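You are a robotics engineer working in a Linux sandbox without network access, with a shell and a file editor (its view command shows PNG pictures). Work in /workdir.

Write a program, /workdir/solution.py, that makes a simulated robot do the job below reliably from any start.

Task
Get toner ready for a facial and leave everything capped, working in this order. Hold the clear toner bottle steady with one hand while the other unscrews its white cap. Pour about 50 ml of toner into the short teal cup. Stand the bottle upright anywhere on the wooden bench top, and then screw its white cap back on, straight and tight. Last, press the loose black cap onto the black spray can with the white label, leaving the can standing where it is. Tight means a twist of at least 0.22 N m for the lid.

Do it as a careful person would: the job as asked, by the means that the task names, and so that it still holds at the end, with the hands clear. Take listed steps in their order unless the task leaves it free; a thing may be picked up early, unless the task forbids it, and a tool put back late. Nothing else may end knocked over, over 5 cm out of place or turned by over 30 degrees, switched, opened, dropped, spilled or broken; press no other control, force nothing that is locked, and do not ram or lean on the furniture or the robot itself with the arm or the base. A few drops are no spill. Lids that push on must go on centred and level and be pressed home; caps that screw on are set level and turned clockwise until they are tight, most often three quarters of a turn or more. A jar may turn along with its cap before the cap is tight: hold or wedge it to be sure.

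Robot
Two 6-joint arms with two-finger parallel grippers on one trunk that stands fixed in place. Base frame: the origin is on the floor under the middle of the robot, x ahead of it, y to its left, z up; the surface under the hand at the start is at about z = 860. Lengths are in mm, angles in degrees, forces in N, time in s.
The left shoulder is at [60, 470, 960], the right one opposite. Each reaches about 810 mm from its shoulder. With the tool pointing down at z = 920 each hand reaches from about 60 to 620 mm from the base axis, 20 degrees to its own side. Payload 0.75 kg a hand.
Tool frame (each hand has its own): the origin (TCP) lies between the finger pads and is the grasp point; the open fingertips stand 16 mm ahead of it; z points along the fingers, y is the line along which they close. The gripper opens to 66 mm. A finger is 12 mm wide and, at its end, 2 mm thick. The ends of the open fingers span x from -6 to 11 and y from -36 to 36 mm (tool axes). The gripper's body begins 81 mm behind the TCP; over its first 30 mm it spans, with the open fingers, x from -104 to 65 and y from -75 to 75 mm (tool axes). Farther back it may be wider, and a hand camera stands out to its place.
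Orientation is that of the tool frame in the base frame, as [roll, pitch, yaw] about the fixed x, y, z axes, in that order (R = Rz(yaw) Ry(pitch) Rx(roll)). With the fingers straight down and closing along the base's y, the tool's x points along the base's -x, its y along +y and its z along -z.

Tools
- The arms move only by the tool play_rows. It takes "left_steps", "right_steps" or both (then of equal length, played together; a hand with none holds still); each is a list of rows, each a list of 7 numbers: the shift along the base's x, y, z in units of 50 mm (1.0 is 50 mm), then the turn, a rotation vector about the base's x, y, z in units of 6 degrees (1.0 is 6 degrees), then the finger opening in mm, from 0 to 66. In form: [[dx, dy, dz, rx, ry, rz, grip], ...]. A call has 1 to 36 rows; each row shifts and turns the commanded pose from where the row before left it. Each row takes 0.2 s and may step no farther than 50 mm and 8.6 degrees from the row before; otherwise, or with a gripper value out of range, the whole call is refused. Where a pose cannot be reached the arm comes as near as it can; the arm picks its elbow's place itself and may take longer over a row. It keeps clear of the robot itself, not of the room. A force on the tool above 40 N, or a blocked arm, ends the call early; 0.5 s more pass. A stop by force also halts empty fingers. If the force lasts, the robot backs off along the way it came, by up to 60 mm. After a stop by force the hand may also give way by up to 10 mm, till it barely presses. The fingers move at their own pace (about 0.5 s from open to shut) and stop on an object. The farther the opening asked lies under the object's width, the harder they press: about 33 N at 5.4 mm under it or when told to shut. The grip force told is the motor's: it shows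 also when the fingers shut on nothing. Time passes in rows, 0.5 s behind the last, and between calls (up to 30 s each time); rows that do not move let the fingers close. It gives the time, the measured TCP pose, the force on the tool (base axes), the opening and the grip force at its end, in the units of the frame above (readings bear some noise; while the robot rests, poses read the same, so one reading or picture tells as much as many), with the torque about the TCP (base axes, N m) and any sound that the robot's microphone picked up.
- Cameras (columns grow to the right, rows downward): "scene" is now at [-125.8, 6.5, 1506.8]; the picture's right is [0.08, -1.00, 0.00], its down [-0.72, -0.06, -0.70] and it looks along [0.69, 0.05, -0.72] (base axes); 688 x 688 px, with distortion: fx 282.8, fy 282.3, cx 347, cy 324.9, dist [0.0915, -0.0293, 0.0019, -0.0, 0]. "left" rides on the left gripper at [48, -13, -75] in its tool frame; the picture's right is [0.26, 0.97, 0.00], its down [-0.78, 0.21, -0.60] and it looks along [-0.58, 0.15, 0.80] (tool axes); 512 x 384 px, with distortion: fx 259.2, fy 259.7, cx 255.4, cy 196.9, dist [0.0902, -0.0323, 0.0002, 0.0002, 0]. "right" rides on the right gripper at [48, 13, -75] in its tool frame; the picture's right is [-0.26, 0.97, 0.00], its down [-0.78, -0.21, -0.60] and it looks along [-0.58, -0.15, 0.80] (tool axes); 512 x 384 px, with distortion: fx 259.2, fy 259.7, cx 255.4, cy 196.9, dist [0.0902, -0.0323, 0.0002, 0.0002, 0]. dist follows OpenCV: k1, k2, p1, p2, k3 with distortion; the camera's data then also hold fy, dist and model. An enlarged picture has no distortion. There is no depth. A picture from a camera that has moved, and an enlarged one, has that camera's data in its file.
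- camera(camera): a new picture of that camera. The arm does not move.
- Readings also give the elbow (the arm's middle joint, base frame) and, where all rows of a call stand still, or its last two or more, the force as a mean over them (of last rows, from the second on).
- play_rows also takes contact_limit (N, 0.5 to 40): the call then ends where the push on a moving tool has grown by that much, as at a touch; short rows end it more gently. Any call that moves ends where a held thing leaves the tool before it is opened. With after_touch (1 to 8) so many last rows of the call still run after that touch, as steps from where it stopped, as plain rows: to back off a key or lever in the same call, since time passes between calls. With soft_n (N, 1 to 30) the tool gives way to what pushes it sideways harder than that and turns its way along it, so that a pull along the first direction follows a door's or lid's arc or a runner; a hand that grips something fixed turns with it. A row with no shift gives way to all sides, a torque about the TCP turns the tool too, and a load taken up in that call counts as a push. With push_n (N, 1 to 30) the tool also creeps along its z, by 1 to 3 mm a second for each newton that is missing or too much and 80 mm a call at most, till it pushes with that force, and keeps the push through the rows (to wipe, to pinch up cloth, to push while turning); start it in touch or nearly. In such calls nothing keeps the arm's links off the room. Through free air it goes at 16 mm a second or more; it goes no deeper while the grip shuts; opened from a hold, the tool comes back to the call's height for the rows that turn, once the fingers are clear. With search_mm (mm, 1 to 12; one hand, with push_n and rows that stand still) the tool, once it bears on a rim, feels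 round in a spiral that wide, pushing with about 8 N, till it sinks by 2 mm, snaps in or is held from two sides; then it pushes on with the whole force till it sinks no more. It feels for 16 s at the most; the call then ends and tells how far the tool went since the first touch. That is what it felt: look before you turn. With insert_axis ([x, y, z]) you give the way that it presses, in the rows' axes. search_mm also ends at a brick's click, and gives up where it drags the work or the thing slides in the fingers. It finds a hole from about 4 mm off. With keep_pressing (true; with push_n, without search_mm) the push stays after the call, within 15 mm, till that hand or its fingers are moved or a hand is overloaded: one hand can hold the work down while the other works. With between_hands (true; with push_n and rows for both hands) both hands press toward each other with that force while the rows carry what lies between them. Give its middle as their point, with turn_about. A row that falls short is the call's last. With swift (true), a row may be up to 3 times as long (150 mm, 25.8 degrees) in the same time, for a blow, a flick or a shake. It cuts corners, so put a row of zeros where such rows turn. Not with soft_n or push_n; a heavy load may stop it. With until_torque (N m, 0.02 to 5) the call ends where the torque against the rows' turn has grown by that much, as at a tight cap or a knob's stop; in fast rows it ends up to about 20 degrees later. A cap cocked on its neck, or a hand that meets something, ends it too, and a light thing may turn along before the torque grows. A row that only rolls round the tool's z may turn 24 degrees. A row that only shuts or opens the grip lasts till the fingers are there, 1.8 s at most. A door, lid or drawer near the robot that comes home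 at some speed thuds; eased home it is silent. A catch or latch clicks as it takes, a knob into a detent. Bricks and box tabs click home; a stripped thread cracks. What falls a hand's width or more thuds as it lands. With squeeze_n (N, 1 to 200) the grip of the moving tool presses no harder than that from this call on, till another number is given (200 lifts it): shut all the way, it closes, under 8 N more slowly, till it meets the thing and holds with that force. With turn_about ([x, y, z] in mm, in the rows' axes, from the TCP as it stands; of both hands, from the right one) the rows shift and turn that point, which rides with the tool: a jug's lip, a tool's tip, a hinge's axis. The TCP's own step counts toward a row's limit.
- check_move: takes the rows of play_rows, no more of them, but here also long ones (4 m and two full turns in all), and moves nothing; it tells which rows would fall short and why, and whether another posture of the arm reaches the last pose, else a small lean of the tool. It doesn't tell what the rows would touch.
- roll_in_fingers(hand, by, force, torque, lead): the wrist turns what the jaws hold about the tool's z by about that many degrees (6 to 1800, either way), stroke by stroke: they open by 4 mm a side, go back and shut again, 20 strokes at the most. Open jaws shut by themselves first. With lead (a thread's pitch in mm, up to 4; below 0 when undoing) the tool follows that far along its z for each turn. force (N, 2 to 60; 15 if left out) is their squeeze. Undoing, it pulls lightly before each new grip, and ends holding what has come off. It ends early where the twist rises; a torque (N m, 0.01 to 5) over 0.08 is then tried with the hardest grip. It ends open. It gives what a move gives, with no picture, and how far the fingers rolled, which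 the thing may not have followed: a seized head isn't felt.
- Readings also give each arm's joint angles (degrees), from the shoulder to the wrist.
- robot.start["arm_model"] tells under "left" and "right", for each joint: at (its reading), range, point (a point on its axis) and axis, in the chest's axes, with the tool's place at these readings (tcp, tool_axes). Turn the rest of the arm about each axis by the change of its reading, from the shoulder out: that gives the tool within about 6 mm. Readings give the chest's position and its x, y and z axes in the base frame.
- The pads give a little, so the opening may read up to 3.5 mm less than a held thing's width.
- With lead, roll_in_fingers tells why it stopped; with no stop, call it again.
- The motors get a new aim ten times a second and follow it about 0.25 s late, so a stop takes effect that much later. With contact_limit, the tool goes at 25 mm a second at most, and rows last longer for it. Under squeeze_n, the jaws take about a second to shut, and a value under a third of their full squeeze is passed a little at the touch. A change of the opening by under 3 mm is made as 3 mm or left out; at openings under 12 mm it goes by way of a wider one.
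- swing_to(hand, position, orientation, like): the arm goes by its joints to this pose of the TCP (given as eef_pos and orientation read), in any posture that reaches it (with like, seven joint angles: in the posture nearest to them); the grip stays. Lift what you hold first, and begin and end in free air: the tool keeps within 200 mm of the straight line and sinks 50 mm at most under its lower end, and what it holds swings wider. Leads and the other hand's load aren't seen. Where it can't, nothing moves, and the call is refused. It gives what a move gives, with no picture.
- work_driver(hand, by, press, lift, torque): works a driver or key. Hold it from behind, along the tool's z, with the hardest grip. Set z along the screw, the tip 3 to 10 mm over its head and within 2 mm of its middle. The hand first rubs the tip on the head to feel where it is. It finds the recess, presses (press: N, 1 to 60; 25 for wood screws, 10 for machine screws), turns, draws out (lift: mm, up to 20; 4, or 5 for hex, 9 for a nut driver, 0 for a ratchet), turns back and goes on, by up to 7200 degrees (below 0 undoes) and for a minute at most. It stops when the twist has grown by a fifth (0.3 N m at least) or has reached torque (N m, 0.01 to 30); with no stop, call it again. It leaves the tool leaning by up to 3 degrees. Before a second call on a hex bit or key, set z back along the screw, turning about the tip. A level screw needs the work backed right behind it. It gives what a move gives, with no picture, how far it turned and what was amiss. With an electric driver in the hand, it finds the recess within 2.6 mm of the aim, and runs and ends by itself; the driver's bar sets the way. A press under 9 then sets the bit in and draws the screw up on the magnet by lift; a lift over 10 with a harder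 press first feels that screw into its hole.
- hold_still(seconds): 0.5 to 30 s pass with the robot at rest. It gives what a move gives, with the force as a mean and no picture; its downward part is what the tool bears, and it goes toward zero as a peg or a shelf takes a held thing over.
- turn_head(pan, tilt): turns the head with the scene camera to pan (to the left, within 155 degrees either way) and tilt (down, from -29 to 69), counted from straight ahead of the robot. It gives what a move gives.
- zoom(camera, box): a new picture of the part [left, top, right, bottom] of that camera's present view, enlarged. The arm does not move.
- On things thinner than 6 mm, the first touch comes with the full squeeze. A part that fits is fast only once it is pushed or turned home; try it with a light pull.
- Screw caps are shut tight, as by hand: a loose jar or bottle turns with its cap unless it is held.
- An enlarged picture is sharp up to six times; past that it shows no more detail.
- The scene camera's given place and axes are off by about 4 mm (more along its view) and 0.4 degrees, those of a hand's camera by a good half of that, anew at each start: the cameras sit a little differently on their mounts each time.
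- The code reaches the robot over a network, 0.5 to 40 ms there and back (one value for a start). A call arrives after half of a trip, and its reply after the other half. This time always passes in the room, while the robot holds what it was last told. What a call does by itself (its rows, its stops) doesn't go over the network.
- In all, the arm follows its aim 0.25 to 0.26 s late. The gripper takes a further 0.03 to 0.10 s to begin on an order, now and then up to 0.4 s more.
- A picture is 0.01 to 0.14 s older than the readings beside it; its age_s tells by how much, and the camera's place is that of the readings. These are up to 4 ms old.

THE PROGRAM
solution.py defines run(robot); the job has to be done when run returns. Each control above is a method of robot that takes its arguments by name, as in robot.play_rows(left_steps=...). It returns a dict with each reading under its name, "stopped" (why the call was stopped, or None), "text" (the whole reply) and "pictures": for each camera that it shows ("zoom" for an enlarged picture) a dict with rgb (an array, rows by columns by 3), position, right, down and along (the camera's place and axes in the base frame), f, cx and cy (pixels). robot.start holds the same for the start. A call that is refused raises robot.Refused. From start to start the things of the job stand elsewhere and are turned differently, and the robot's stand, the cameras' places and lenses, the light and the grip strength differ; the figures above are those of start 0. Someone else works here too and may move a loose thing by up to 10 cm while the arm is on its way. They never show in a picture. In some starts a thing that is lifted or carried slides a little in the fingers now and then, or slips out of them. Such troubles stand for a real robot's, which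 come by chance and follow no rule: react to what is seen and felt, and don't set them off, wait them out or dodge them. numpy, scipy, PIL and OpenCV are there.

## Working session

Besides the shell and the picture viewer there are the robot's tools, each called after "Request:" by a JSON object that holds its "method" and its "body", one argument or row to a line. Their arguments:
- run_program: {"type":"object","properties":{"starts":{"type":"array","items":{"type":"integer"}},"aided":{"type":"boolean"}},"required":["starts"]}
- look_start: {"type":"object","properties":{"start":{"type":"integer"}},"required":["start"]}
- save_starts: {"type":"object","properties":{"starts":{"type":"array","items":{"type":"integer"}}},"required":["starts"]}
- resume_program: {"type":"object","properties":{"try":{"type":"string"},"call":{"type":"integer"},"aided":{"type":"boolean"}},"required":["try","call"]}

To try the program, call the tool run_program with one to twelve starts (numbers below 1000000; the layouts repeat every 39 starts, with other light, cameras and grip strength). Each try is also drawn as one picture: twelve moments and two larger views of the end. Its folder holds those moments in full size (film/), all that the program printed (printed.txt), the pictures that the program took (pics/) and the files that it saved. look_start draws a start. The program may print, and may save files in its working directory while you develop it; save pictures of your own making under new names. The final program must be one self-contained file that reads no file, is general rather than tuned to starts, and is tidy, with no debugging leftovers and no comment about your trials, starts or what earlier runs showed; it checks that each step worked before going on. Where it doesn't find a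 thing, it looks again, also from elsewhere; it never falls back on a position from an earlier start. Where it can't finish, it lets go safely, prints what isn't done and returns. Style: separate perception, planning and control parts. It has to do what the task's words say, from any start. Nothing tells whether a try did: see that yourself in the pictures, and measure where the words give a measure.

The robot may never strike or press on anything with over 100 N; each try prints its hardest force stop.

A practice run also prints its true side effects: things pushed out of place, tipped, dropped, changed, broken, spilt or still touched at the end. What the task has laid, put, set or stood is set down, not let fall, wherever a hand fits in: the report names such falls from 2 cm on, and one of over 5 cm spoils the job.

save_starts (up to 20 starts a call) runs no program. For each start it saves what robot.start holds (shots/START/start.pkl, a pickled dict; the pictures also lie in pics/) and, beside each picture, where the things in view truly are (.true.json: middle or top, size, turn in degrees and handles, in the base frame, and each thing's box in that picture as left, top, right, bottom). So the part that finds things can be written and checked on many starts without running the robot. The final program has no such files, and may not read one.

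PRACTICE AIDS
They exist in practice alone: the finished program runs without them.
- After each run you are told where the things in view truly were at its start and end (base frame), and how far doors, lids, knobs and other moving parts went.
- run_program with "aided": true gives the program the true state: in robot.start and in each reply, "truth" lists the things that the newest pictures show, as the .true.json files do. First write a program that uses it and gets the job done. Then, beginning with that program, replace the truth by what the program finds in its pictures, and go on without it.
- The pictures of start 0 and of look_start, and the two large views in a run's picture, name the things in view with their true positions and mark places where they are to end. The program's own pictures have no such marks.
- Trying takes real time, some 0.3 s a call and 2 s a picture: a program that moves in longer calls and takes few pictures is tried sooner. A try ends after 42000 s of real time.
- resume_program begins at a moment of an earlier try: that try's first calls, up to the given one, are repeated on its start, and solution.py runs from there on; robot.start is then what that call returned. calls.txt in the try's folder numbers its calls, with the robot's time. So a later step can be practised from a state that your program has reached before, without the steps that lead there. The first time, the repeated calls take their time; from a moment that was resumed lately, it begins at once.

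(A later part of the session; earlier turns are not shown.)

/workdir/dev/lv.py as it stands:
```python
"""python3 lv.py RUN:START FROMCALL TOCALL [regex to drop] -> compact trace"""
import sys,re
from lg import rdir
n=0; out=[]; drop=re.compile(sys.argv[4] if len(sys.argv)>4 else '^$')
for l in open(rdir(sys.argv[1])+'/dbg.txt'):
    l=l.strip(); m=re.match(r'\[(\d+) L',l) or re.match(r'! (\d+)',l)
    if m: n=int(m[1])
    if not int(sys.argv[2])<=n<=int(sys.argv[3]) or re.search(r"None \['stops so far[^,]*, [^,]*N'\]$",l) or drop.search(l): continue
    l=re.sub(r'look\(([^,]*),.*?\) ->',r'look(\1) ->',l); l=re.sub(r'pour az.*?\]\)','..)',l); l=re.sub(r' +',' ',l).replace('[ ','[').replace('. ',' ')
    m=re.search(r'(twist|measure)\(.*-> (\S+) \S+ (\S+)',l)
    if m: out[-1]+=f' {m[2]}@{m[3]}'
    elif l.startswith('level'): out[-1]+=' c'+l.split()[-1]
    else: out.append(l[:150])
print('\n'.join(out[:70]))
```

```bash
cd /workdir/dev; sed -n 186,345p ../runs/044_start1014/dbg.txt | sed 's/  */ /g' | grep -v "lean(" | cut -c1-170
```

```text
 L135 close(left,open bottle) -> None left [ 336.6 -100. 64.7] F[ 3.8 -4.9 2.3] w46.9 ff33.1 
 [309 L135 t323] start_lid()
 [309 L135 t323] take(white cap,.)
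 L137 look(white cap,[ 519.7 -225.8 -0. ]) -> [ 519.7 -226. -0. ] trueNone 
 L137 take(right,white cap,(90)) -> right q[27. 36. 63. 3. 84. -4.] [ 519.7 -226. 20.5] az28 
 L139 look(white cap,[ 519.7 -226. -0. ]) -> [ 519.9 -225.9 -0. ] trueNone 
 L139 close(right,white cap) -> None right [ 519. -225.3 19.1] F[10.5 4.5 10.3] w28.1 ff32.7 
 [317 L139 t332] lift(right)
 L140 check_grip(right,(scene)) -> None grip[-0.8 0. 19.4] tilt0.1 mid[ 519. -225.5 36.6] trueNone 
 [319 L140 t333] seat_lid()
 L141 look_at_part(bottle's collar,[ 335.9 -100.4 119. ],(toner bottle,open bottle)) -> [335.8 -99.6 119. ] trueNone 
 L142 lid_azimuth([335.8 -99.6 979. ]) -> right q[ 52. 21. 64. 3. 97. -145.] [336.7 -99.4 160.4] az-167 
 L145 check_grip(right,(scene,right)) -> None grip[-2.5 0.5 20.5] tilt2.0 mid[ 334.2 -100.7 167.7] trueNone 
 L146 look_at_part(bottle's collar,[ 336.1 -100.4 119. ],(toner bottle,open bottle)) -> [ 336.4 -100.1 119. ] trueNone 
 L147 check_grip(right) -> None grip[-1.4 0.9 20.5] tilt0.1 mid[336.8 -99.3 151.3] trueNone 
 L147 lid_height() -> 136.61 right [336.5 -99.1 157.1] F[11.5 14.6 6.1] w28.1 ff33.4 
 L147 lid_height() -> 136.60 right [336.3 -99.3 157.1] F[12.1 15.8 9.5] w28.1 ff32.9 
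 L147 lid_height() -> 136.52 right [336. -99.5 157.1] F[11. 14.6 9.1] w28.1 ff33.6 
 L147 lid_height() -> 136.52 right [336. -99.5 157.1] F[11. 14.6 9.1] w28.1 ff33.6 
 L147 lid_height() -> 136.52 right [336. -99.5 157.1] F[11. 14.6 9.1] w28.1 ff33.6 
 L148 look_at_part(bottle's collar,[ 336. -100.3 119. ],(toner bottle,open bottle)) -> [ 336.3 -100. 119. ] trueNone 
 L149 check_grip(right) -> None grip[-2.3 0.6 19. ] tilt0.3 mid[335.7 -99.2 153.6] trueNone 
 L149 lid_height() -> 138.80 right [338.4 -98.3 157.9] F[11.6 14.8 9.3] w28.1 ff33.7 
 L149 lid_height() -> 138.85 right [338.2 -98.5 157.9] F[11.9 14.7 11. ] w28.1 ff32.5 
 L149 lid_height() -> 138.74 right [338. -98.7 157.8] F[11.2 15.1 10.2] w28.1 ff33.1 
 L149 lid_height() -> 138.74 right [338. -98.7 157.8] F[11.2 15.1 10.2] w28.1 ff33.1 
 L149 lid_height() -> 138.74 right [338. -98.7 157.8] F[11.2 15.1 10.2] w28.1 ff33.1 
 L150 look_at_part(bottle's collar,[ 336. -100.2 119. ],(toner bottle,open bottle)) -> [336.1 -99.9 119. ] trueNone 
 L151 check_grip(right) -> None grip[-2.1 0.5 19.7] tilt0.4 mid[336.6 -99.6 154. ] trueNone 
 L151 lid_height() -> 138.09 right [338. -97.8 157.9] F[10. 12.7 19.4] w28.1 ff33.3 
 L151 lid_height() -> 138.08 right [337.8 -97.7 157.9] F[ 5.3 6.1 17.5] w28.1 ff33.5 
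 L151 lid_height() -> 138.10 right [337.8 -98. 157.9] F[ 8.8 11.4 21.6] w28.1 ff32.6 
 L151 lid_height() -> 138.10 right [337.8 -98. 157.9] F[ 8.8 11.4 21.6] w28.1 ff32.6 
 L151 lid_height() -> 138.10 right [337.8 -98. 157.9] F[ 8.8 11.4 21.6] w28.1 ff32.6 
 L152 look_at_part(bottle's collar,[ 336.1 -100.2 119. ],(toner bottle,open bottle)) -> [336.1 -99.9 119. ] trueNone 
 L153 check_grip(right) -> None grip[-2. 0.4 19.8] tilt0.5 mid[ 336.3 -100.4 156.1] trueNone 
 L153 lid_height() -> 137.02 right [337.8 -99.8 156.9] F[ 9.2 10.6 14.8] w28.1 ff32.7 
 L153 lid_height() -> 136.75 right [338.2 -99.5 156.7] F[ 7.2 8.5 16.2] w28.1 ff33.1 
 L153 lid_height() -> 136.74 right [338. -99.4 156.7] F[ 3.1 4.3 12.4] w28.1 ff33.0 
 L153 lid_height() -> 136.74 right [338. -99.4 156.7] F[ 3.1 4.3 12.4] w28.1 ff33.0 
 L153 lid_height() -> 136.74 right [338. -99.4 156.7] F[ 3.1 4.3 12.4] w28.1 ff33.0 
 L154 look_at_part(bottle's collar,[ 336.2 -100.3 119. ],(toner bottle,open bottle)) -> [336.5 -99.3 119. ] trueNone 
 L155 check_grip(right) -> None grip[-3.1 -0.3 18.6] tilt0.3 mid[335. -99.9 152.3] trueNone 
 L155 lid_height() -> 139.08 right [338. -97.8 157.8] F[ 8.8 10.4 19.3] w28.1 ff32.0 
 L155 lid_height() -> 139.10 right [338. -97.8 157.8] F[ 8.1 10.1 21.8] w28.1 ff33.1 
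 L155 lid_height() -> 139.26 right [337.9 -97.8 158. ] F[-0.8 -1.6 12.8] w28.1 ff33.0 
 L155 lid_height() -> 139.26 right [337.9 -97.8 158. ] F[-0.8 -1.6 12.8] w28.1 ff33.0 
 L155 lid_height() -> 139.26 right [337.9 -97.8 158. ] F[-0.8 -1.6 12.8] w28.1 ff33.0 
 L156 look_at_part(bottle's collar,[ 336.3 -100.2 119. ],(toner bottle,open bottle)) -> [336.1 -99.6 119. ] trueNone 
 L157 check_grip(right) -> None grip[-2. 0.5 19.8] tilt0.2 mid[337.6 -99.5 151.5] trueNone 
 L157 lid_height() -> 137.34 right [ 336.5 -100.1 157.3] F[ 0.2 0.1 10.3] w28.1 ff32.9 
 L157 lid_height() -> 137.35 right [ 336.5 -100.2 157.3] F[ 5.9 7.4 18.4] w28.1 ff32.9 
 L157 lid_height() -> 137.16 right [ 336.5 -100. 157.1] F[ 6.9 7.9 20.9] w28.1 ff32.6 
 L157 lid_height() -> 137.16 right [ 336.5 -100. 157.1] F[ 6.9 7.9 20.9] w28.1 ff32.6 
 L157 lid_height() -> 137.16 right [ 336.5 -100. 157.1] F[ 6.9 7.9 20.9] w28.1 ff32.6 
 L158 look_at_part(bottle's collar,[ 336.4 -100.1 119. ],(toner bottle,open bottle)) -> [336.4 -99.3 119. ] trueNone 
 L159 check_grip(right) -> None grip[-2.7 -0. 19. ] tilt0.5 mid[335.1 -99.2 152. ] trueNone 
 L159 lid_height() -> 138.61 right [338.6 -98.4 157.7] F[10.2 12.2 15.8] w28.1 ff33.1 
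 L159 lid_height() -> 138.64 right [338.6 -98.5 157.7] F[ 9.4 11.5 16.9] w28.1 ff33.4 
 L159 lid_height() -> 138.64 right [338.5 -98.6 157.7] F[-2.8 -4.7 4.2] w28.1 ff32.3 
 L159 lid_height() -> 138.64 right [338.5 -98.6 157.7] F[-2.8 -4.7 4.2] w28.1 ff32.3 
 L159 lid_height() -> 138.64 right [338.5 -98.6 157.7] F[-2.8 -4.7 4.2] w28.1 ff32.3 
 L160 look_at_part(bottle's collar,[ 336.4 -100.1 119. ],(toner bottle,open bottle)) -> [336.1 -99.5 119. ] trueNone 
 L161 check_grip(right) -> None grip[-2. 0.4 19.6] tilt0.1 mid[337. -99.7 151.9] trueNone 
 L161 lid_height() -> 137.28 right [336.2 -98.7 157. ] F[ 8.1 8.1 19.6] w28.1 ff32.8 
 L161 lid_height() -> 137.18 right [336.2 -98.7 156.9] F[ 3.1 1.9 16.1] w28.1 ff32.9 
 L161 lid_height() -> 137.18 right [336.2 -98.7 156.9] F[ 5.9 6.2 19.5] w28.1 ff32.8 
 L161 lid_height() -> 137.18 right [336.2 -98.7 156.9] F[ 5.9 6.2 19.5] w28.1 ff32.8 
 L161 lid_height() -> 137.18 right [336.2 -98.7 156.9] F[ 5.9 6.2 19.5] w28.1 ff32.8 
 L162 look_at_part(bottle's collar,[ 336.4 -100.1 119. ],(toner bottle,open bottle)) -> [336.1 -99.5 119. ] trueNone 
 L163 check_grip(right) -> None grip[-2.9 0. 18.8] tilt0.2 mid[335.4 -99.3 153.5] trueNone 
 L163 lid_height() -> 138.85 right [ 339.4 -101.2 157.8] F[ 7.7 6.1 20.8] w28.1 ff33.2 
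 L163 lid_height() -> 138.49 right [ 339.6 -100.7 157.4] F[ 6.8 6.4 21.5] w28.1 ff33.6 
 L163 lid_height() -> 138.37 right [ 339.4 -100.6 157.3] F[ 4.2 2.3 19.6] w28.1 ff33.1 
 L163 lid_height() -> 138.37 right [ 339.4 -100.6 157.3] F[ 4.2 2.3 19.6] w28.1 ff33.1 
 L163 lid_height() -> 138.37 right [ 339.4 -100.6 157.3] F[ 4.2 2.3 19.6] w28.1 ff33.1 
 EXC seat_lid Trouble('the white cap does not go onto the neck')
 EXC start_lid Trouble('the white cap does not go onto the neck')
 EXC recap Trouble('the white cap does not go onto the neck')
 [480 L163 t458] let_go()
 [480 L163 t458] set_down(right,.)
 L164 put_aside(right) -> right q[27. 38. 62. 4. 85. -5.] [ 515.1 -221.2 19.3] az29 
 L166 check_grip(right,(scene)) -> None grip[-1.7 -0.1 19.7] tilt0.4 mid[ 515. -219.8 37. ] trueNone 
 [487 L166 t472] release(right,46)
 L168 look(white cap,[ 515.1 -219.8 0. ]) -> [ 514. -219.8 -0. ] trueNone 
 [494 L168 t482] release(left,66.00)
 [498 L168 t490] recap()
 [498 L168 t490] steady_bottle()
 L170 look(open bottle,[ 336.4 -100.1 0. ]) -> [335.9 -99.3 0. ] trueNone 
 L170 steadying(open bottle) -> left q[ 66. 24. 119. -4. -42. -3.] [335.9 -99.3 66. ] az-64 
 [500 L170 t490] take(open bottle,.)
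 L172 look(open bottle,[335.9 -99.3 0. ]) -> [335.9 -99.3 0. ] trueNone 
 L172 steadying(open bottle) -> left q[ 66. 24. 119. -4. -42. -3.] [335.9 -99.3 66. ] az-64 
 L174 look(open bottle,[335.9 -99.3 0. ]) -> [335.9 -99.3 0. ] trueNone 
 L174 close(left,open bottle) -> None left [ 336.9 -100.3 65.2] F[-6.6 12.5 5.1] w46.5 ff32.7 
 [511 L174 t502] start_lid()
 [511 L174 t502] take(white cap,.)
 L176 look(white cap,[ 514. -219.8 -0. ]) -> [ 513.8 -219.8 -0. ] trueNone 
 L176 take(right,white cap,(90)) -> right q[28. 36. 64. 3. 84. -4.] [ 513.8 -219.8 20.5] az29 
 L178 look(white cap,[ 513.8 -219.8 -0. ]) -> [ 513.8 -219.8 -0. ] trueNone 
 L178 close(right,white cap) -> None right [ 514.1 -219.3 19.3] F[ 9.8 5.1 -0.4] w28.1 ff32.5 
 [528 L178 t518] lift(right)
 L179 check_grip(right,(scene)) -> None grip[-0.9 0.1 19.1] tilt0.5 mid[ 515. -218.3 37. ] trueNone 
 [530 L179 t520] seat_lid()
 L180 look_at_part(bottle's collar,[336.2 -99.5 119. ],(toner bottle,open bottle)) -> [ 336.4 -100. 119. ] trueNone 
 L181 lid_azimuth([ 336.4 -100. 979. ]) -> right q[ 52. 21. 65. 3. 97. -145.] [337.3 -99.7 160.1] az-167 
 L184 check_grip(right,(scene,right)) -> None grip[-3. 0.5 19.8] tilt2.5 mid[333.4 -99. 167.3] trueNone 
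 L185 look_at_part(bottle's collar,[336.2 -99.5 119. ],(toner bottle,open bottle)) -> [ 336.5 -100. 119. ] trueNone 
 L186 check_grip(right) -> None grip[-2.4 0.7 19.8] tilt0.3 mid[336.8 -99.4 152.7] trueNone 
 L186 lid_height() -> 136.78 right [338.8 -98.5 156.7] F[ 6.7 8.6 18.3] w28.1 ff32.3 
 L186 lid_height() -> 136.79 right [338.9 -98.4 156.7] F[ 1.9 3.2 13.9] w28.1 ff33.0 
 L186 lid_height() -> 136.79 right [338.9 -98.3 156.7] F[-0.6 -1.9 12.3] w28.1 ff33.1 
 L186 lid_height() -> 136.79 right [338.9 -98.3 156.7] F[-0.6 -1.9 12.3] w28.1 ff33.1 
 L186 lid_height() -> 136.79 right [338.9 -98.3 156.7] F[-0.6 -1.9 12.3] w28.1 ff33.1 
 L187 look_at_part(bottle's collar,[336.5 -99.4 119. ],(toner bottle,open bottle)) -> [336.8 -99.9 119. ] trueNone 
 L188 check_grip(right) -> None grip[-3.6 -0.1 18.6] tilt0.3 mid[336.7 -99.5 153.2] trueNone 
 L188 lid_height() -> 131.49 right [338.6 -99.4 150.2] F[11.7 14. 5.3] w28.1 ff32.7 
 L188 lid_height() -> 131.49 right [338.6 -99.4 150.2] F[11.7 14. 5.3] w28.1 ff32.7 
 L188 lid_height() -> 131.49 right [338.6 -99.4 150.2] F[11.7 14. 5.3] w28.1 ff32.7 
 L188 lid_height() -> 127.00 right [339. -99.3 145.7] F[3.9 3.2 8.3] w28.1 ff33.0 
 L188 lid_height() -> 127.00 right [339. -99.3 145.7] F[3.9 3.2 8.3] w28.1 ff33.0 
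 L188 lid_height() -> 127.00 right [339. -99.3 145.7] F[3.9 3.2 8.3] w28.1 ff33.0 
 [581 L188 t569] tighten([ 336.1 -100.6 143.5])
 L188 close(right,white cap) -> None right [ 336.4 -101. 142.6] F[-4.1 -4.1 0.9] w28.4 ff32.4 
 L188 twist(right) -> 0.09 q6 -74.1 
 L188 twist(right) -> 0.07 q6 -62.3 
 L188 twist(right) -> 0.09 q6 -50.3 
 L188 twist(right) -> 0.06 q6 -38.0 
 L188 twist(right) -> 0.07 q6 -26.2 
 L188 twist(right) -> 0.06 q6 -14.2 
 L188 twist(right) -> 0.06 q6 -1.9 
 L188 twist(right) -> 0.07 q6 10.0 
 L188 twist(right) -> 0.25 q6 21.3 
 L188 twist(right) -> 0.30 q6 24.2 
 L188 twist(right) -> 0.33 q6 26.9 
 L188 twist(right) -> 0.36 q6 29.7 
 L188 twist(right) -> 0.42 q6 32.6 
 L188 tighten([ 336.1 -100.6 143.5]) -> 114.00 
```

```bash
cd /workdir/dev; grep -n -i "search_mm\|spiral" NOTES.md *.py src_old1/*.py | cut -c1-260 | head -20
```

```text
e15.py:11:            if dx or dy: r=rig.call('play_rows',right_steps=[[0,0,0,0,0,0,0]]*8,push_n=8,search_mm=5); say(r['text'].split('head pan')[1]); st('searched')
```

```bash
cd /workdir/dev; cat src/a_geom.py | sed -n 1,296p
```

```text
"""Toner for a facial: uncap the bottle, pour 50 ml, recap it, then cap the spray can.

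Parts: geometry, perception, planning, control, and the job itself.
Lengths are in mm, angles in degrees, and all poses are in the robot's base frame.
"""
from collections import namedtuple
from contextlib import suppress

import cv2
import numpy as np
from scipy import ndimage
from scipy.optimize import least_squares
from scipy.spatial.transform import Rotation

BENCH_Z = 860.0
UP = np.array([0.0, 0.0, 1.0])
HANDS = ("left", "right")
OTHER = {"left": "right", "right": "left"}
OPEN, SHUT = 66.0, 0.0


class Trouble(Exception):
    """A step did not work out."""


class Stopped(Trouble):
    """The robot ended a motion early."""


# ======================================================================================
# Geometry
# ======================================================================================

def unit(v):
    v = np.asarray(v, float)
    return v / np.linalg.norm(v, axis=-1, keepdims=True)


def turn(vector):
    """Rotation matrix of a rotation vector in degrees."""
    return cv2.Rodrigues(np.radians(np.asarray(vector, float)))[0]


def turn_vector(matrix):
    return Rotation.from_matrix(matrix).as_rotvec(degrees=True)


def turn_between(a, b):
    """The smallest rotation that takes direction a to direction b."""
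    axis = np.cross(a, b)
    return turn(axis / (np.linalg.norm(axis) + 1e-12) * angle_between(a, b))


def angle_between(a, b):
    return np.degrees(np.arctan2(np.linalg.norm(np.cross(a, b)), np.dot(a, b)))


def about_y(angle):
    c, s = np.cos(np.radians(angle)), np.sin(np.radians(angle))
    return np.array([[c, 0, s], [0, 1, 0], [-s, 0, c]])


def about_z(angle):
    c, s = np.cos(np.radians(angle)), np.sin(np.radians(angle))
    return np.array([[c, -s, 0], [s, c, 0], [0, 0, 1]])


def heading(v):
    return np.degrees(np.arctan2(v[1], v[0]))


def on_bench(xy, height=0.0):
    return np.array([xy[0], xy[1], BENCH_Z + height])


def box_distance(excess):
    """Signed distance from a box, given how far a point exceeds it along each axis."""
    return np.linalg.norm(np.maximum(excess, 0), axis=-1) + np.minimum(excess.max(-1), 0)


def tool_axes(azimuth, pitch, roll=0.0):
    """Tool frame that points along `azimuth` and `pitch` below level; its fingers close level at roll 0."""
    return about_z(azimuth) @ about_y(90 + pitch) @ about_z(roll)


class Pose(namedtuple("Pose", "p R")):
    """A frame: origin p, and its axes as the columns of R."""

    def __matmul__(self, other):
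        return Pose(self.p + self.R @ other.p, self.R @ other.R)

    def inverse(self):
        return Pose(-self.R.T @ self.p, self.R.T)

    def apply(self, points):
        return self.p + np.asarray(points, float) @ self.R.T

    def shifted(self, shift):
        return Pose(self.p + shift, self.R)

    def turned(self, rotation, pivot):
        return Pose(pivot + rotation @ (self.p - pivot), rotation @ self.R)

    def step_to(self, other):
        """Shift and rotation vector that lead to another pose."""
        return np.r_[other.p - self.p, turn_vector(other.R @ self.R.T)]

    def gap_to(self, other):
        step = self.step_to(other)
        return np.linalg.norm(step[:3]), np.linalg.norm(step[3:])

    def line_to(self, other, mm=20.0, degrees=5.0):
        """Evenly spaced poses on the straight way to another pose, that one included."""
        step, gap = self.step_to(other), self.gap_to(other)
        n = int(max(1, np.ceil(gap[0] / mm), np.ceil(gap[1] / degrees)))
        return [Pose(self.p + step[:3] * k / n, turn(step[3:] * k / n) @ self.R) for k in range(1, n + 1)]

    @property
    def axis(self):
        return self.R[:, 2]

    @property
    def azimuth(self):
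        """Where a tool with level jaws points, seen from above."""
        return heading(self.R[:, 1]) - 90


def small_motion(x):
    return Pose(np.asarray(x[:3], float), turn(x[3:6]))


def standing(xy, height=0.0, azimuth=0.0):
    return Pose(on_bench(xy, height), about_z(azimuth))


def joint_line(a, b, step):
    """Evenly spaced joint readings from a to b, b included."""
    return list(np.linspace(a, b, int(np.abs(b - a).max() / step) + 2)[1:])


class Arm:
    """Kinematics of one arm. `error` holds what calibration finds: joint zeros, base, camera mount."""

    JOINTS = [0, 1, 3, 4, 5, 6]
    COMPLIANCE = np.array([0.2, 0.24, 0.12, 0.42, 0.42, 0.42])  # degrees per N m
    ERROR_SPREAD = np.r_[1.5, 1.0, 1.0, 3.0, 3.0, 3.0, [1.5] * 3, [0.4] * 3, [2.3] * 3, [0.25] * 3]

    def __init__(self, start, hand):
        model = start["arm_model"][hand]
        points = np.array(model["point"])[self.JOINTS]
        at = np.array(model["at"])[self.JOINTS]
        upper = points[2] - points[1]
        self.hand = hand
        self.side = 1.0 if hand == "left" else -1.0
        self.sign = np.array([-self.side, 1, 1, -self.side, 1, -self.side])
        self.limits = np.array(model["range"])[self.JOINTS]
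        self.shoulder = np.array(start["chest position"]) + points[1] @ np.array(start["chest axes"])
        self.upper = np.linalg.norm(upper)
        self.fore = np.linalg.norm(points[4] - points[2])
        self.tool = np.linalg.norm(np.array(model["tcp"]) - points[4])
        outward = about_z(self.sign[0] * at[0])[:, 0]
        self.crank = np.degrees(np.arctan2(upper @ outward, upper[2])) - at[1]
        self.error = np.zeros(18)

    def chain(self, q):
        """Tool pose, elbow and wrist of an arm without errors."""
        q = q * self.sign
        swivel = about_z(q[0])
        forearm = swivel @ about_y(q[1] + q[2])
        elbow = self.shoulder + self.upper * (swivel @ about_y(q[1] + self.crank))[:, 2]
        wrist = elbow + self.fore * forearm[:, 2]
        axes = forearm @ about_z(q[3]) @ about_y(q[4]) @ about_z(q[5])
        return Pose(wrist + self.tool * axes[:, 2], axes), elbow, wrist

    def read_pose(self, q):
        return self.chain(q)[0]

    def unread(self, read_pose, near):
        """The joints, close to `near`, that are read as this pose."""
        return least_squares(lambda q: np.r_[self.read_pose(q).step_to(read_pose) * [1, 1, 1, 5, 5, 5], 0.1 * (q - near)],
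                             near, max_nfev=4).x

    def _base(self, error):
        motion = small_motion(error[6:12])
        return Pose(motion.p + self.shoulder - motion.R @ self.shoulder, motion.R)

    def true_pose(self, q, error=None):
        error = self.error if error is None else error
        return self._base(error) @ self.read_pose(q + error[:6])

    def correction(self, q, error=None):
        """The motion that takes the tool from where it is read to where it truly is."""
        return self.true_pose(q, error) @ self.read_pose(q).inverse()

    def camera_pose(self, q, given, error=None):
        error = self.error if error is None else error
        return self.correction(q, error) @ given @ small_motion(error[12:])

    def drag(self, q):
        """By how much a joint's command leads it, against friction and weight, as it turns down and up."""
        pose, elbow, wrist = self.chain(q)
        outward = about_z(self.sign[0] * q[0])[:, 0]
        load = outward @ (0.0083 * (elbow - self.shoulder) + 0.011 * (wrist - self.shoulder) + 0.62 * pose.axis)
        droop = 0.62 * np.cross(UP, pose.axis) @ (pose.R @ about_z(-self.sign[5] * q[5]))[:, 1]
        low = [-0.15, -0.5 - 0.28 * load, -0.75, -0.12, -0.1 - 0.7 * max(droop, 0), -0.08]
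        high = [0.12, 0.25 - 0.085 * load, -0.03, 0.12, 0.05 - 0.4 * droop, 0.08]
        return np.array(low), np.array(high)

    def give(self, q, force):
        """By how much more the commands must lead the joints for the tool to exert a force."""
        pose = self.read_pose(q)
        levers = np.array([self.read_pose(q + 0.01 * joint).p - pose.p for joint in np.eye(6)]) / np.radians(0.01)
        return self.COMPLIANCE * (levers @ force) / 1000

    def postures(self, pose, margin=3.0):
        """All joint readings at which the tool truly has this pose."""
        pose = self._base(self.error).inverse() @ pose
        wrist = pose.p - self.tool * pose.axis - self.shoulder
        reach = np.linalg.norm(wrist)
        if not 120 < reach < self.upper + self.fore - 3:
            return []
        rise = np.degrees(np.arctan2(np.hypot(wrist[0], wrist[1]), wrist[2]))
        at_shoulder = np.degrees(np.arccos((self.upper ** 2 + reach ** 2 - self.fore ** 2) / (2 * self.upper * reach)))
        at_wrist = np.degrees(np.arccos((self.fore ** 2 + reach ** 2 - self.upper ** 2) / (2 * self.fore * reach)))
        swivel, lift = heading(wrist), rise - at_shoulder - self.crank
        m = (about_z(swivel) @ about_y(rise + at_wrist)).T @ pose.R
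        bend = np.degrees(np.arccos(np.clip(m[2, 2], -1, 1)))
        options = []
        for s in (1, -1):
            q = np.array([swivel, lift, rise + at_wrist - lift, heading(s * m[:2, 2]), s * bend,
                          heading([-s * m[2, 0], s * m[2, 1]])]) * self.sign - self.error[:6]
            if np.all(q > self.limits[:, 0] + margin) and np.all(q < self.limits[:, 1] - margin):
                options.append(q)
        return options

    def solve(self, pose, near, margin=3.0):
        return min(self.postures(pose, margin), key=lambda q: np.abs(q - near).sum(), default=None)

    def trace(self, poses, start, jump=30.0, margin=3.0):
        """Joint readings along a path, or None where it leaves the reach or the posture."""
        path = [start]
        for pose in poses:
            q = self.solve(pose, path[-1], margin)
            if q is None or np.abs(q - path[-1]).max() > jump:
                return None
            path.append(q)
        return path[1:]


class View:
    """A picture and the pose of its camera (x right, y down, z along)."""

    def __init__(self, picture, pose=None):
        self.picture = picture
        self.rgb = picture["rgb"]
        self.size = np.array(self.rgb.shape[1::-1])
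        self.focal = np.array([picture["f"], picture.get("fy", picture["f"])])
        self.centre = np.array([picture["cx"], picture["cy"]])
        self.dist = np.array(picture.get("dist", np.zeros(5)), float)
        u, _, vt = np.linalg.svd(np.column_stack([picture["right"], picture["down"], picture["along"]]))
        self.given = Pose(np.array(picture["position"], float), u @ vt)
        self.pose = self.given if pose is None else pose

    def at(self, pose):
        return View(self.picture, pose)

    def project(self, points):
        d = (np.asarray(points, float) - self.pose.p) @ self.pose.R
        depth = np.maximum(d[..., 2], 1e-3)
        x, y = d[..., 0] / depth, d[..., 1] / depth
        k1, k2, p1, p2 = self.dist[:4]
        r2 = np.minimum(x * x + y * y, 3.0)
        gain = 1 + r2 * (k1 + r2 * k2)
        bent = [x * gain + 2 * p1 * x * y + p2 * (r2 + 2 * x * x), y * gain + p1 * (r2 + 2 * y * y) + 2 * p2 * x * y]
        return np.stack(bent, -1) * self.focal + self.centre

    def inside(self, pixels, border=1.0):
        return np.all((pixels > border) & (pixels < self.size - 1 - border), axis=-1)

    def rays(self, pixels):
        pixels = np.asarray(pixels, float)
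        matrix = np.array([[self.focal[0], 0, self.centre[0]], [0, self.focal[1], self.centre[1]], [0, 0, 1]])
        flat = cv2.undistortPoints(pixels.reshape(-1, 1, 2), matrix, self.dist).reshape(pixels.shape)
        return unit(np.concatenate([flat, np.ones(pixels.shape[:-1] + (1,))], -1) @ self.pose.R.T)

    def sample(self, points, image=None):
        """The image's values at a 2-d array of points in space, and which of them lie in the picture."""
        pixels = np.clip(self.project(points), -1e4, 1e4).astype(np.float32)
        values = cv2.remap(self.rgb if image is None else image, pixels[..., 0], pixels[..., 1], cv2.INTER_LINEAR)
        return values, self.inside(pixels)


def meet_level(origin, rays, z):
    return origin + rays * ((z - origin[2]) / rays[..., 2:])
```

```bash
cd /workdir/dev; python3 lv.py 44:1015 50 140 'lean\(|twist|look\(' | cut -c1-150 | head -40; echo; python3 lv.py 44:1026 150 215 'lean\(|twist' | cut -c1-150 | head -50
```

```text
[70 L30 t90] uncap()
[70 L30 t90] steady_bottle()
L32 steadying(toner bottle) -> None
[72 L32 t90] take(toner bottle,.)
L34 take(left,toner bottle,(10,20,30,40)) -> left q[56 1 142 3 -34 -2.] [342.5 42.6 66 ] az-57
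L36 close(left,toner bottle) -> None left [343.3 41.9 66 ] F[-5.4 6.2 2.2] w47.5 ff32.8
[81 L36 t108] lift(left)
L37 check_grip(left,(scene)) -> None grip[82.4 -0 31.5] tilt0.2 mid[343 40.8 71.9] trueNone
[83 L37 t110] set_down(left,.)
L38 work_spot() -> left q[51 29 90 -85 -41 67.] [337.3 -79.3 88.2] az-93
EXC set_down Trouble('the toner bottle has left the left hand')
EXC steady_bottle Trouble('the toner bottle has left the left hand')
EXC uncap Trouble('the toner bottle has left the left hand')
[87 L39 t119] let_go()
[87 L39 t119] release(left,66.00)
[91 L39 t128] uncap()
[91 L39 t128] steady_bottle()
L41 steadying(toner bottle) -> left q[63 21 123 3 -46 -2.] [338.3 -79.8 66 ] az-63
[93 L41 t128] take(toner bottle,.)
L43 steadying(toner bottle) -> left q[63 21 123 3 -46 -2.] [338.4 -79.7 66 ] az-63
L45 close(left,toner bottle) -> None left [337.9 -79.5 65 ] F[4.6 -7.1 -5.1] w46.9 ff33.6
[110 L45 t147] unscrew()
L46 look_at_part(white cap,[338.1 -79.8 123 ],(toner bottle,open bottle)) -> [337.7 -79.7 123 ] trueNone
L48 close(right,white cap) -> None right [338.3 -80 143 ] F[14.5 19.3 7.5] w28.3 ff33.1
L48 close(right,white cap) -> None right [337.6 -79.2 143.8] F[4 6.1 2.9] w28.3 ff33.1
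L48 close(right,white cap) -> None right [336.9 -80.1 146.7] F[12.1 15.5 2.5] w27.9 ff33.3
L48 lid_comes_off() -> True right [336.9 -79.9 169.8] F[-10.1 -14.1 -9.9] w27.9 ff32.8 left [338 -79.6 64.5] F[-0.1 -0.3 2.6] w46.8 ff32.4

! 159 play_rows stopped in row 9 (right hand): the held thing left the tool; the commanded pose is now the measured one ['stopped in row 9 (right hand
EXC unscrew Stopped('the right arm stopped: stopped in row 9 (right hand): the held thing left the tool; the commanded pose is now the measured one')
EXC uncap Stopped('the right arm stopped: stopped in row 9 (right hand): the held thing left the tool; the commanded pose is now the measured one')
[159 L65 t189] let_go()
[159 L65 t189] release(right,46.00)
[163 L65 t197] release(left,66.00)
[167 L65 t205] uncap()
[167 L65 t205] steady_bottle()
L67 look(toner bottle) -> [307.3 -198.6 0 ] trueNone
L67 steadying(toner bottle) -> left q[78 36 94 42 -35 -32.] [307.3 -198.6 66 ] az-55
[169 L67 t205] take(toner bottle,.)
L69 look(toner bottle) -> [307.6 -198.6 0 ] trueNone
L69 steadying(toner bottle) -> left q[78 36 94 42 -35 -32.] [307.6 -198.6 66 ] az-55
L71 look(toner bottle) -> [308.9 -199.2 0 ] trueNone
L71 close(left,toner bottle) -> None left [309.8 -199.4 72.1] F[3.6 -13.2 -0.7] w45.8 ff32.6
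[187 L71 t223] unscrew()
L72 look_at_part(white cap,[308.1 -199.6 123 ],(toner bottle,open bottle)) -> [309.3 -197.3 123 ] trueNone
L74 close(right,white cap) -> None right [307.6 -198.3 144.2] F[12.3 13 3 ] w28.2 ff32.8
L74 close(right,white cap) -> None right [308.4 -197.5 143.3] F[4.4 4.6 7.1] w28.2 ff33.2
L74 close(right,white cap) -> None right [310.5 -197.4 148 ] F[-1.1 -2.4 0.1] w28.5 ff32.4
L74 lid_comes_off() -> True right [308.5 -195.6 168.6] F[-0.9 -1.4 -9.4] w28.5 ff32.7 left [309.3 -199.4 72.2] F[0.3 0.8 2.6] w46.1 ff33.3
```

```bash
cd /workdir/runs/044_start1026; ls; ls film | head -20; cat printed.txt | head; cd ../044_start1015; ls
```

```text
cal.pkl
calls.txt
dbg.txt
film
film.png
log.pkl
pics
printed.txt
solution.py
00_0s.png
01_25s.png
02_46s.png
03_83s.png
04_107s.png
05_137s.png
06_171s.png
07_213s.png
08_275s.png
09_383s.png
10_475s.png
11_574s.png
uncap: the right arm stopped: stopped in row 9 (right hand): the held thing left the tool; the commanded pose is now the measured one
Done: about 51 ml of toner are in the cup, and bottle and can are capped.
cal.pkl
calls.txt
dbg.txt
film
film.png
log.pkl
pics
printed.txt
solution.py
```

```bash
cd /workdir/dev; python3 lv.py 44:1026 60 162 'lean\(|twist' | cut -c1-170 | head -50; grep -n "" ../runs/044_start1026/calls.txt | sed -n 130,165p | cut -c1-160
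```

```text
[70 L30 t87] uncap()
[70 L30 t87] steady_bottle()
L32 look(toner bottle) -> [329.6 123.2 0 ] trueNone
L32 steadying(toner bottle) -> None
[72 L32 t87] take(toner bottle,.)
L34 look(toner bottle) -> [329.6 123.2 0 ] trueNone
L34 take(left,toner bottle,(10,20,30,40)) -> left q[52 -11 155 0 -32 -1.] [329.6 123.2 66 ] az-52
L36 look(toner bottle) -> [329.7 123.3 0 ] trueNone
L36 close(left,toner bottle) -> None left [331 123.2 67.8] F[0.1 -0.6 -4.4] w47.7 ff33.0
[87 L36 t110] lift(left)
L37 check_grip(left,(scene)) -> None grip[64.6 -0 23 ] tilt0.2 mid[331 123.6 94.4] trueNone
[89 L37 t112] set_down(left,.)
L38 work_spot() -> left q[75 44 67 90 -17 -84.] [296.9 -200.3 68.5] az-56
L39 doubtful(.) -> (teal cup)
L40 look(teal cup) -> None trueNone
[94 L40 t122] find(teal cup)
L41 search(teal cup,(.),([359 450.4 860 ])) -> None
L42 look(teal cup) -> [359.6 450.7 -0 ] trueNone
L43 check_grip(left,(scene)) -> None grip[64 -0.1 24.7] tilt0.6 mid[297.3 -198.1 94.4] trueNone
[104 L43 t136] release(left,66.00)
L45 look(toner bottle) -> [296 -197.6 0 ] trueNone
L47 look(toner bottle) -> [296 -197.5 0 ] trueNone
L47 steadying(toner bottle) -> left q[79 35 96 42 -35 -32.] [296 -197.5 66 ] az-56
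[110 L47 t141] take(toner bottle,.)
L49 look(toner bottle) -> [296 -197.5 0 ] trueNone
L49 steadying(toner bottle) -> left q[79 35 96 42 -35 -32.] [296 -197.5 66 ] az-56
L51 look(toner bottle) -> [296 -197.5 0 ] trueNone
L51 close(left,toner bottle) -> None left [296.8 -196.4 66.2] F[4.4 -15.2 -3.4] w47.7 ff33.0
[127 L51 t155] unscrew()
L52 look_at_part(white cap,[296.6 -197.2 123 ],(toner bottle,open bottle)) -> [297.8 -196.4 123 ] trueNone
L53 doubtful(.) -> (teal cup)
L54 look(teal cup) -> None trueNone
[130 L54 t155] find(teal cup)
L55 search(teal cup,(.),([359.6 450.7 860 ])) -> None
L56 look(teal cup) -> None trueNone
L64 search(teal cup,.,.) -> None
L65 close(right,white cap) -> None right [298.1 -196.3 141.9] F[-0.7 -2.8 7.1] w28.2 ff33.1
L65 close(right,white cap) -> None right [297.6 -196 145.4] F[1 0.6 -3.5] w28.5 ff32.9
L65 close(right,white cap) -> None right [296.8 -196.8 146.4] F[9.2 12.3 2.6] w28.2 ff32.7
! 159 play_rows stopped in row 9 (right hand): the held thing left the tool; the commanded pose is now the measured one ['stopped in row 9 (right hand
EXC unscrew Stopped('the right arm stopped: stopped in row 9 (right hand): the held thing left the tool; the commanded pose is now the measured one')
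EXC uncap Stopped('the right arm stopped: stopped in row 9 (right hand): the held thing left the tool; the commanded pose is now the measured one')
[159 L65 t189] let_go()
[159 L65 t189] release(right,46.00)
130:130 155.6 s zoom
131:131 155.9 s zoom
132:132 156.0 s zoom
133:133 156.2 s zoom
134:134 156.2 s zoom
135:135 156.3 s zoom
136:136 156.3 s zoom
137:137 156.3 s zoom
138:138 156.4 s zoom
139:139 156.4 s zoom
140:140 156.4 s zoom
141:141 161.2 s play_rows
142:142 161.2 s zoom
143:143 162.6 s play_rows
144:144 164.6 s play_rows
145:145 165.3 s play_rows
146:146 166.6 s play_rows
147:147 169.7 s play_rows
148:148 171.5 s play_rows
149:149 173.4 s play_rows
150:150 174.1 s play_rows
151:151 175.0 s play_rows
152:152 176.3 s play_rows
153:153 179.5 s play_rows
154:154 181.6 s play_rows
155:155 183.6 s play_rows
156:156 184.3 s play_rows
157:157 185.0 s play_rows
158:158 186.3 s play_rows
159:159 188.9 s play_rows
160:160 190.2 s play_rows
161:161 191.6 s play_rows
162:162 194.7 s play_rows
163:163 196.9 s play_rows
164:164 198.2 s play_rows
165:165 200.1 s play_rows
```

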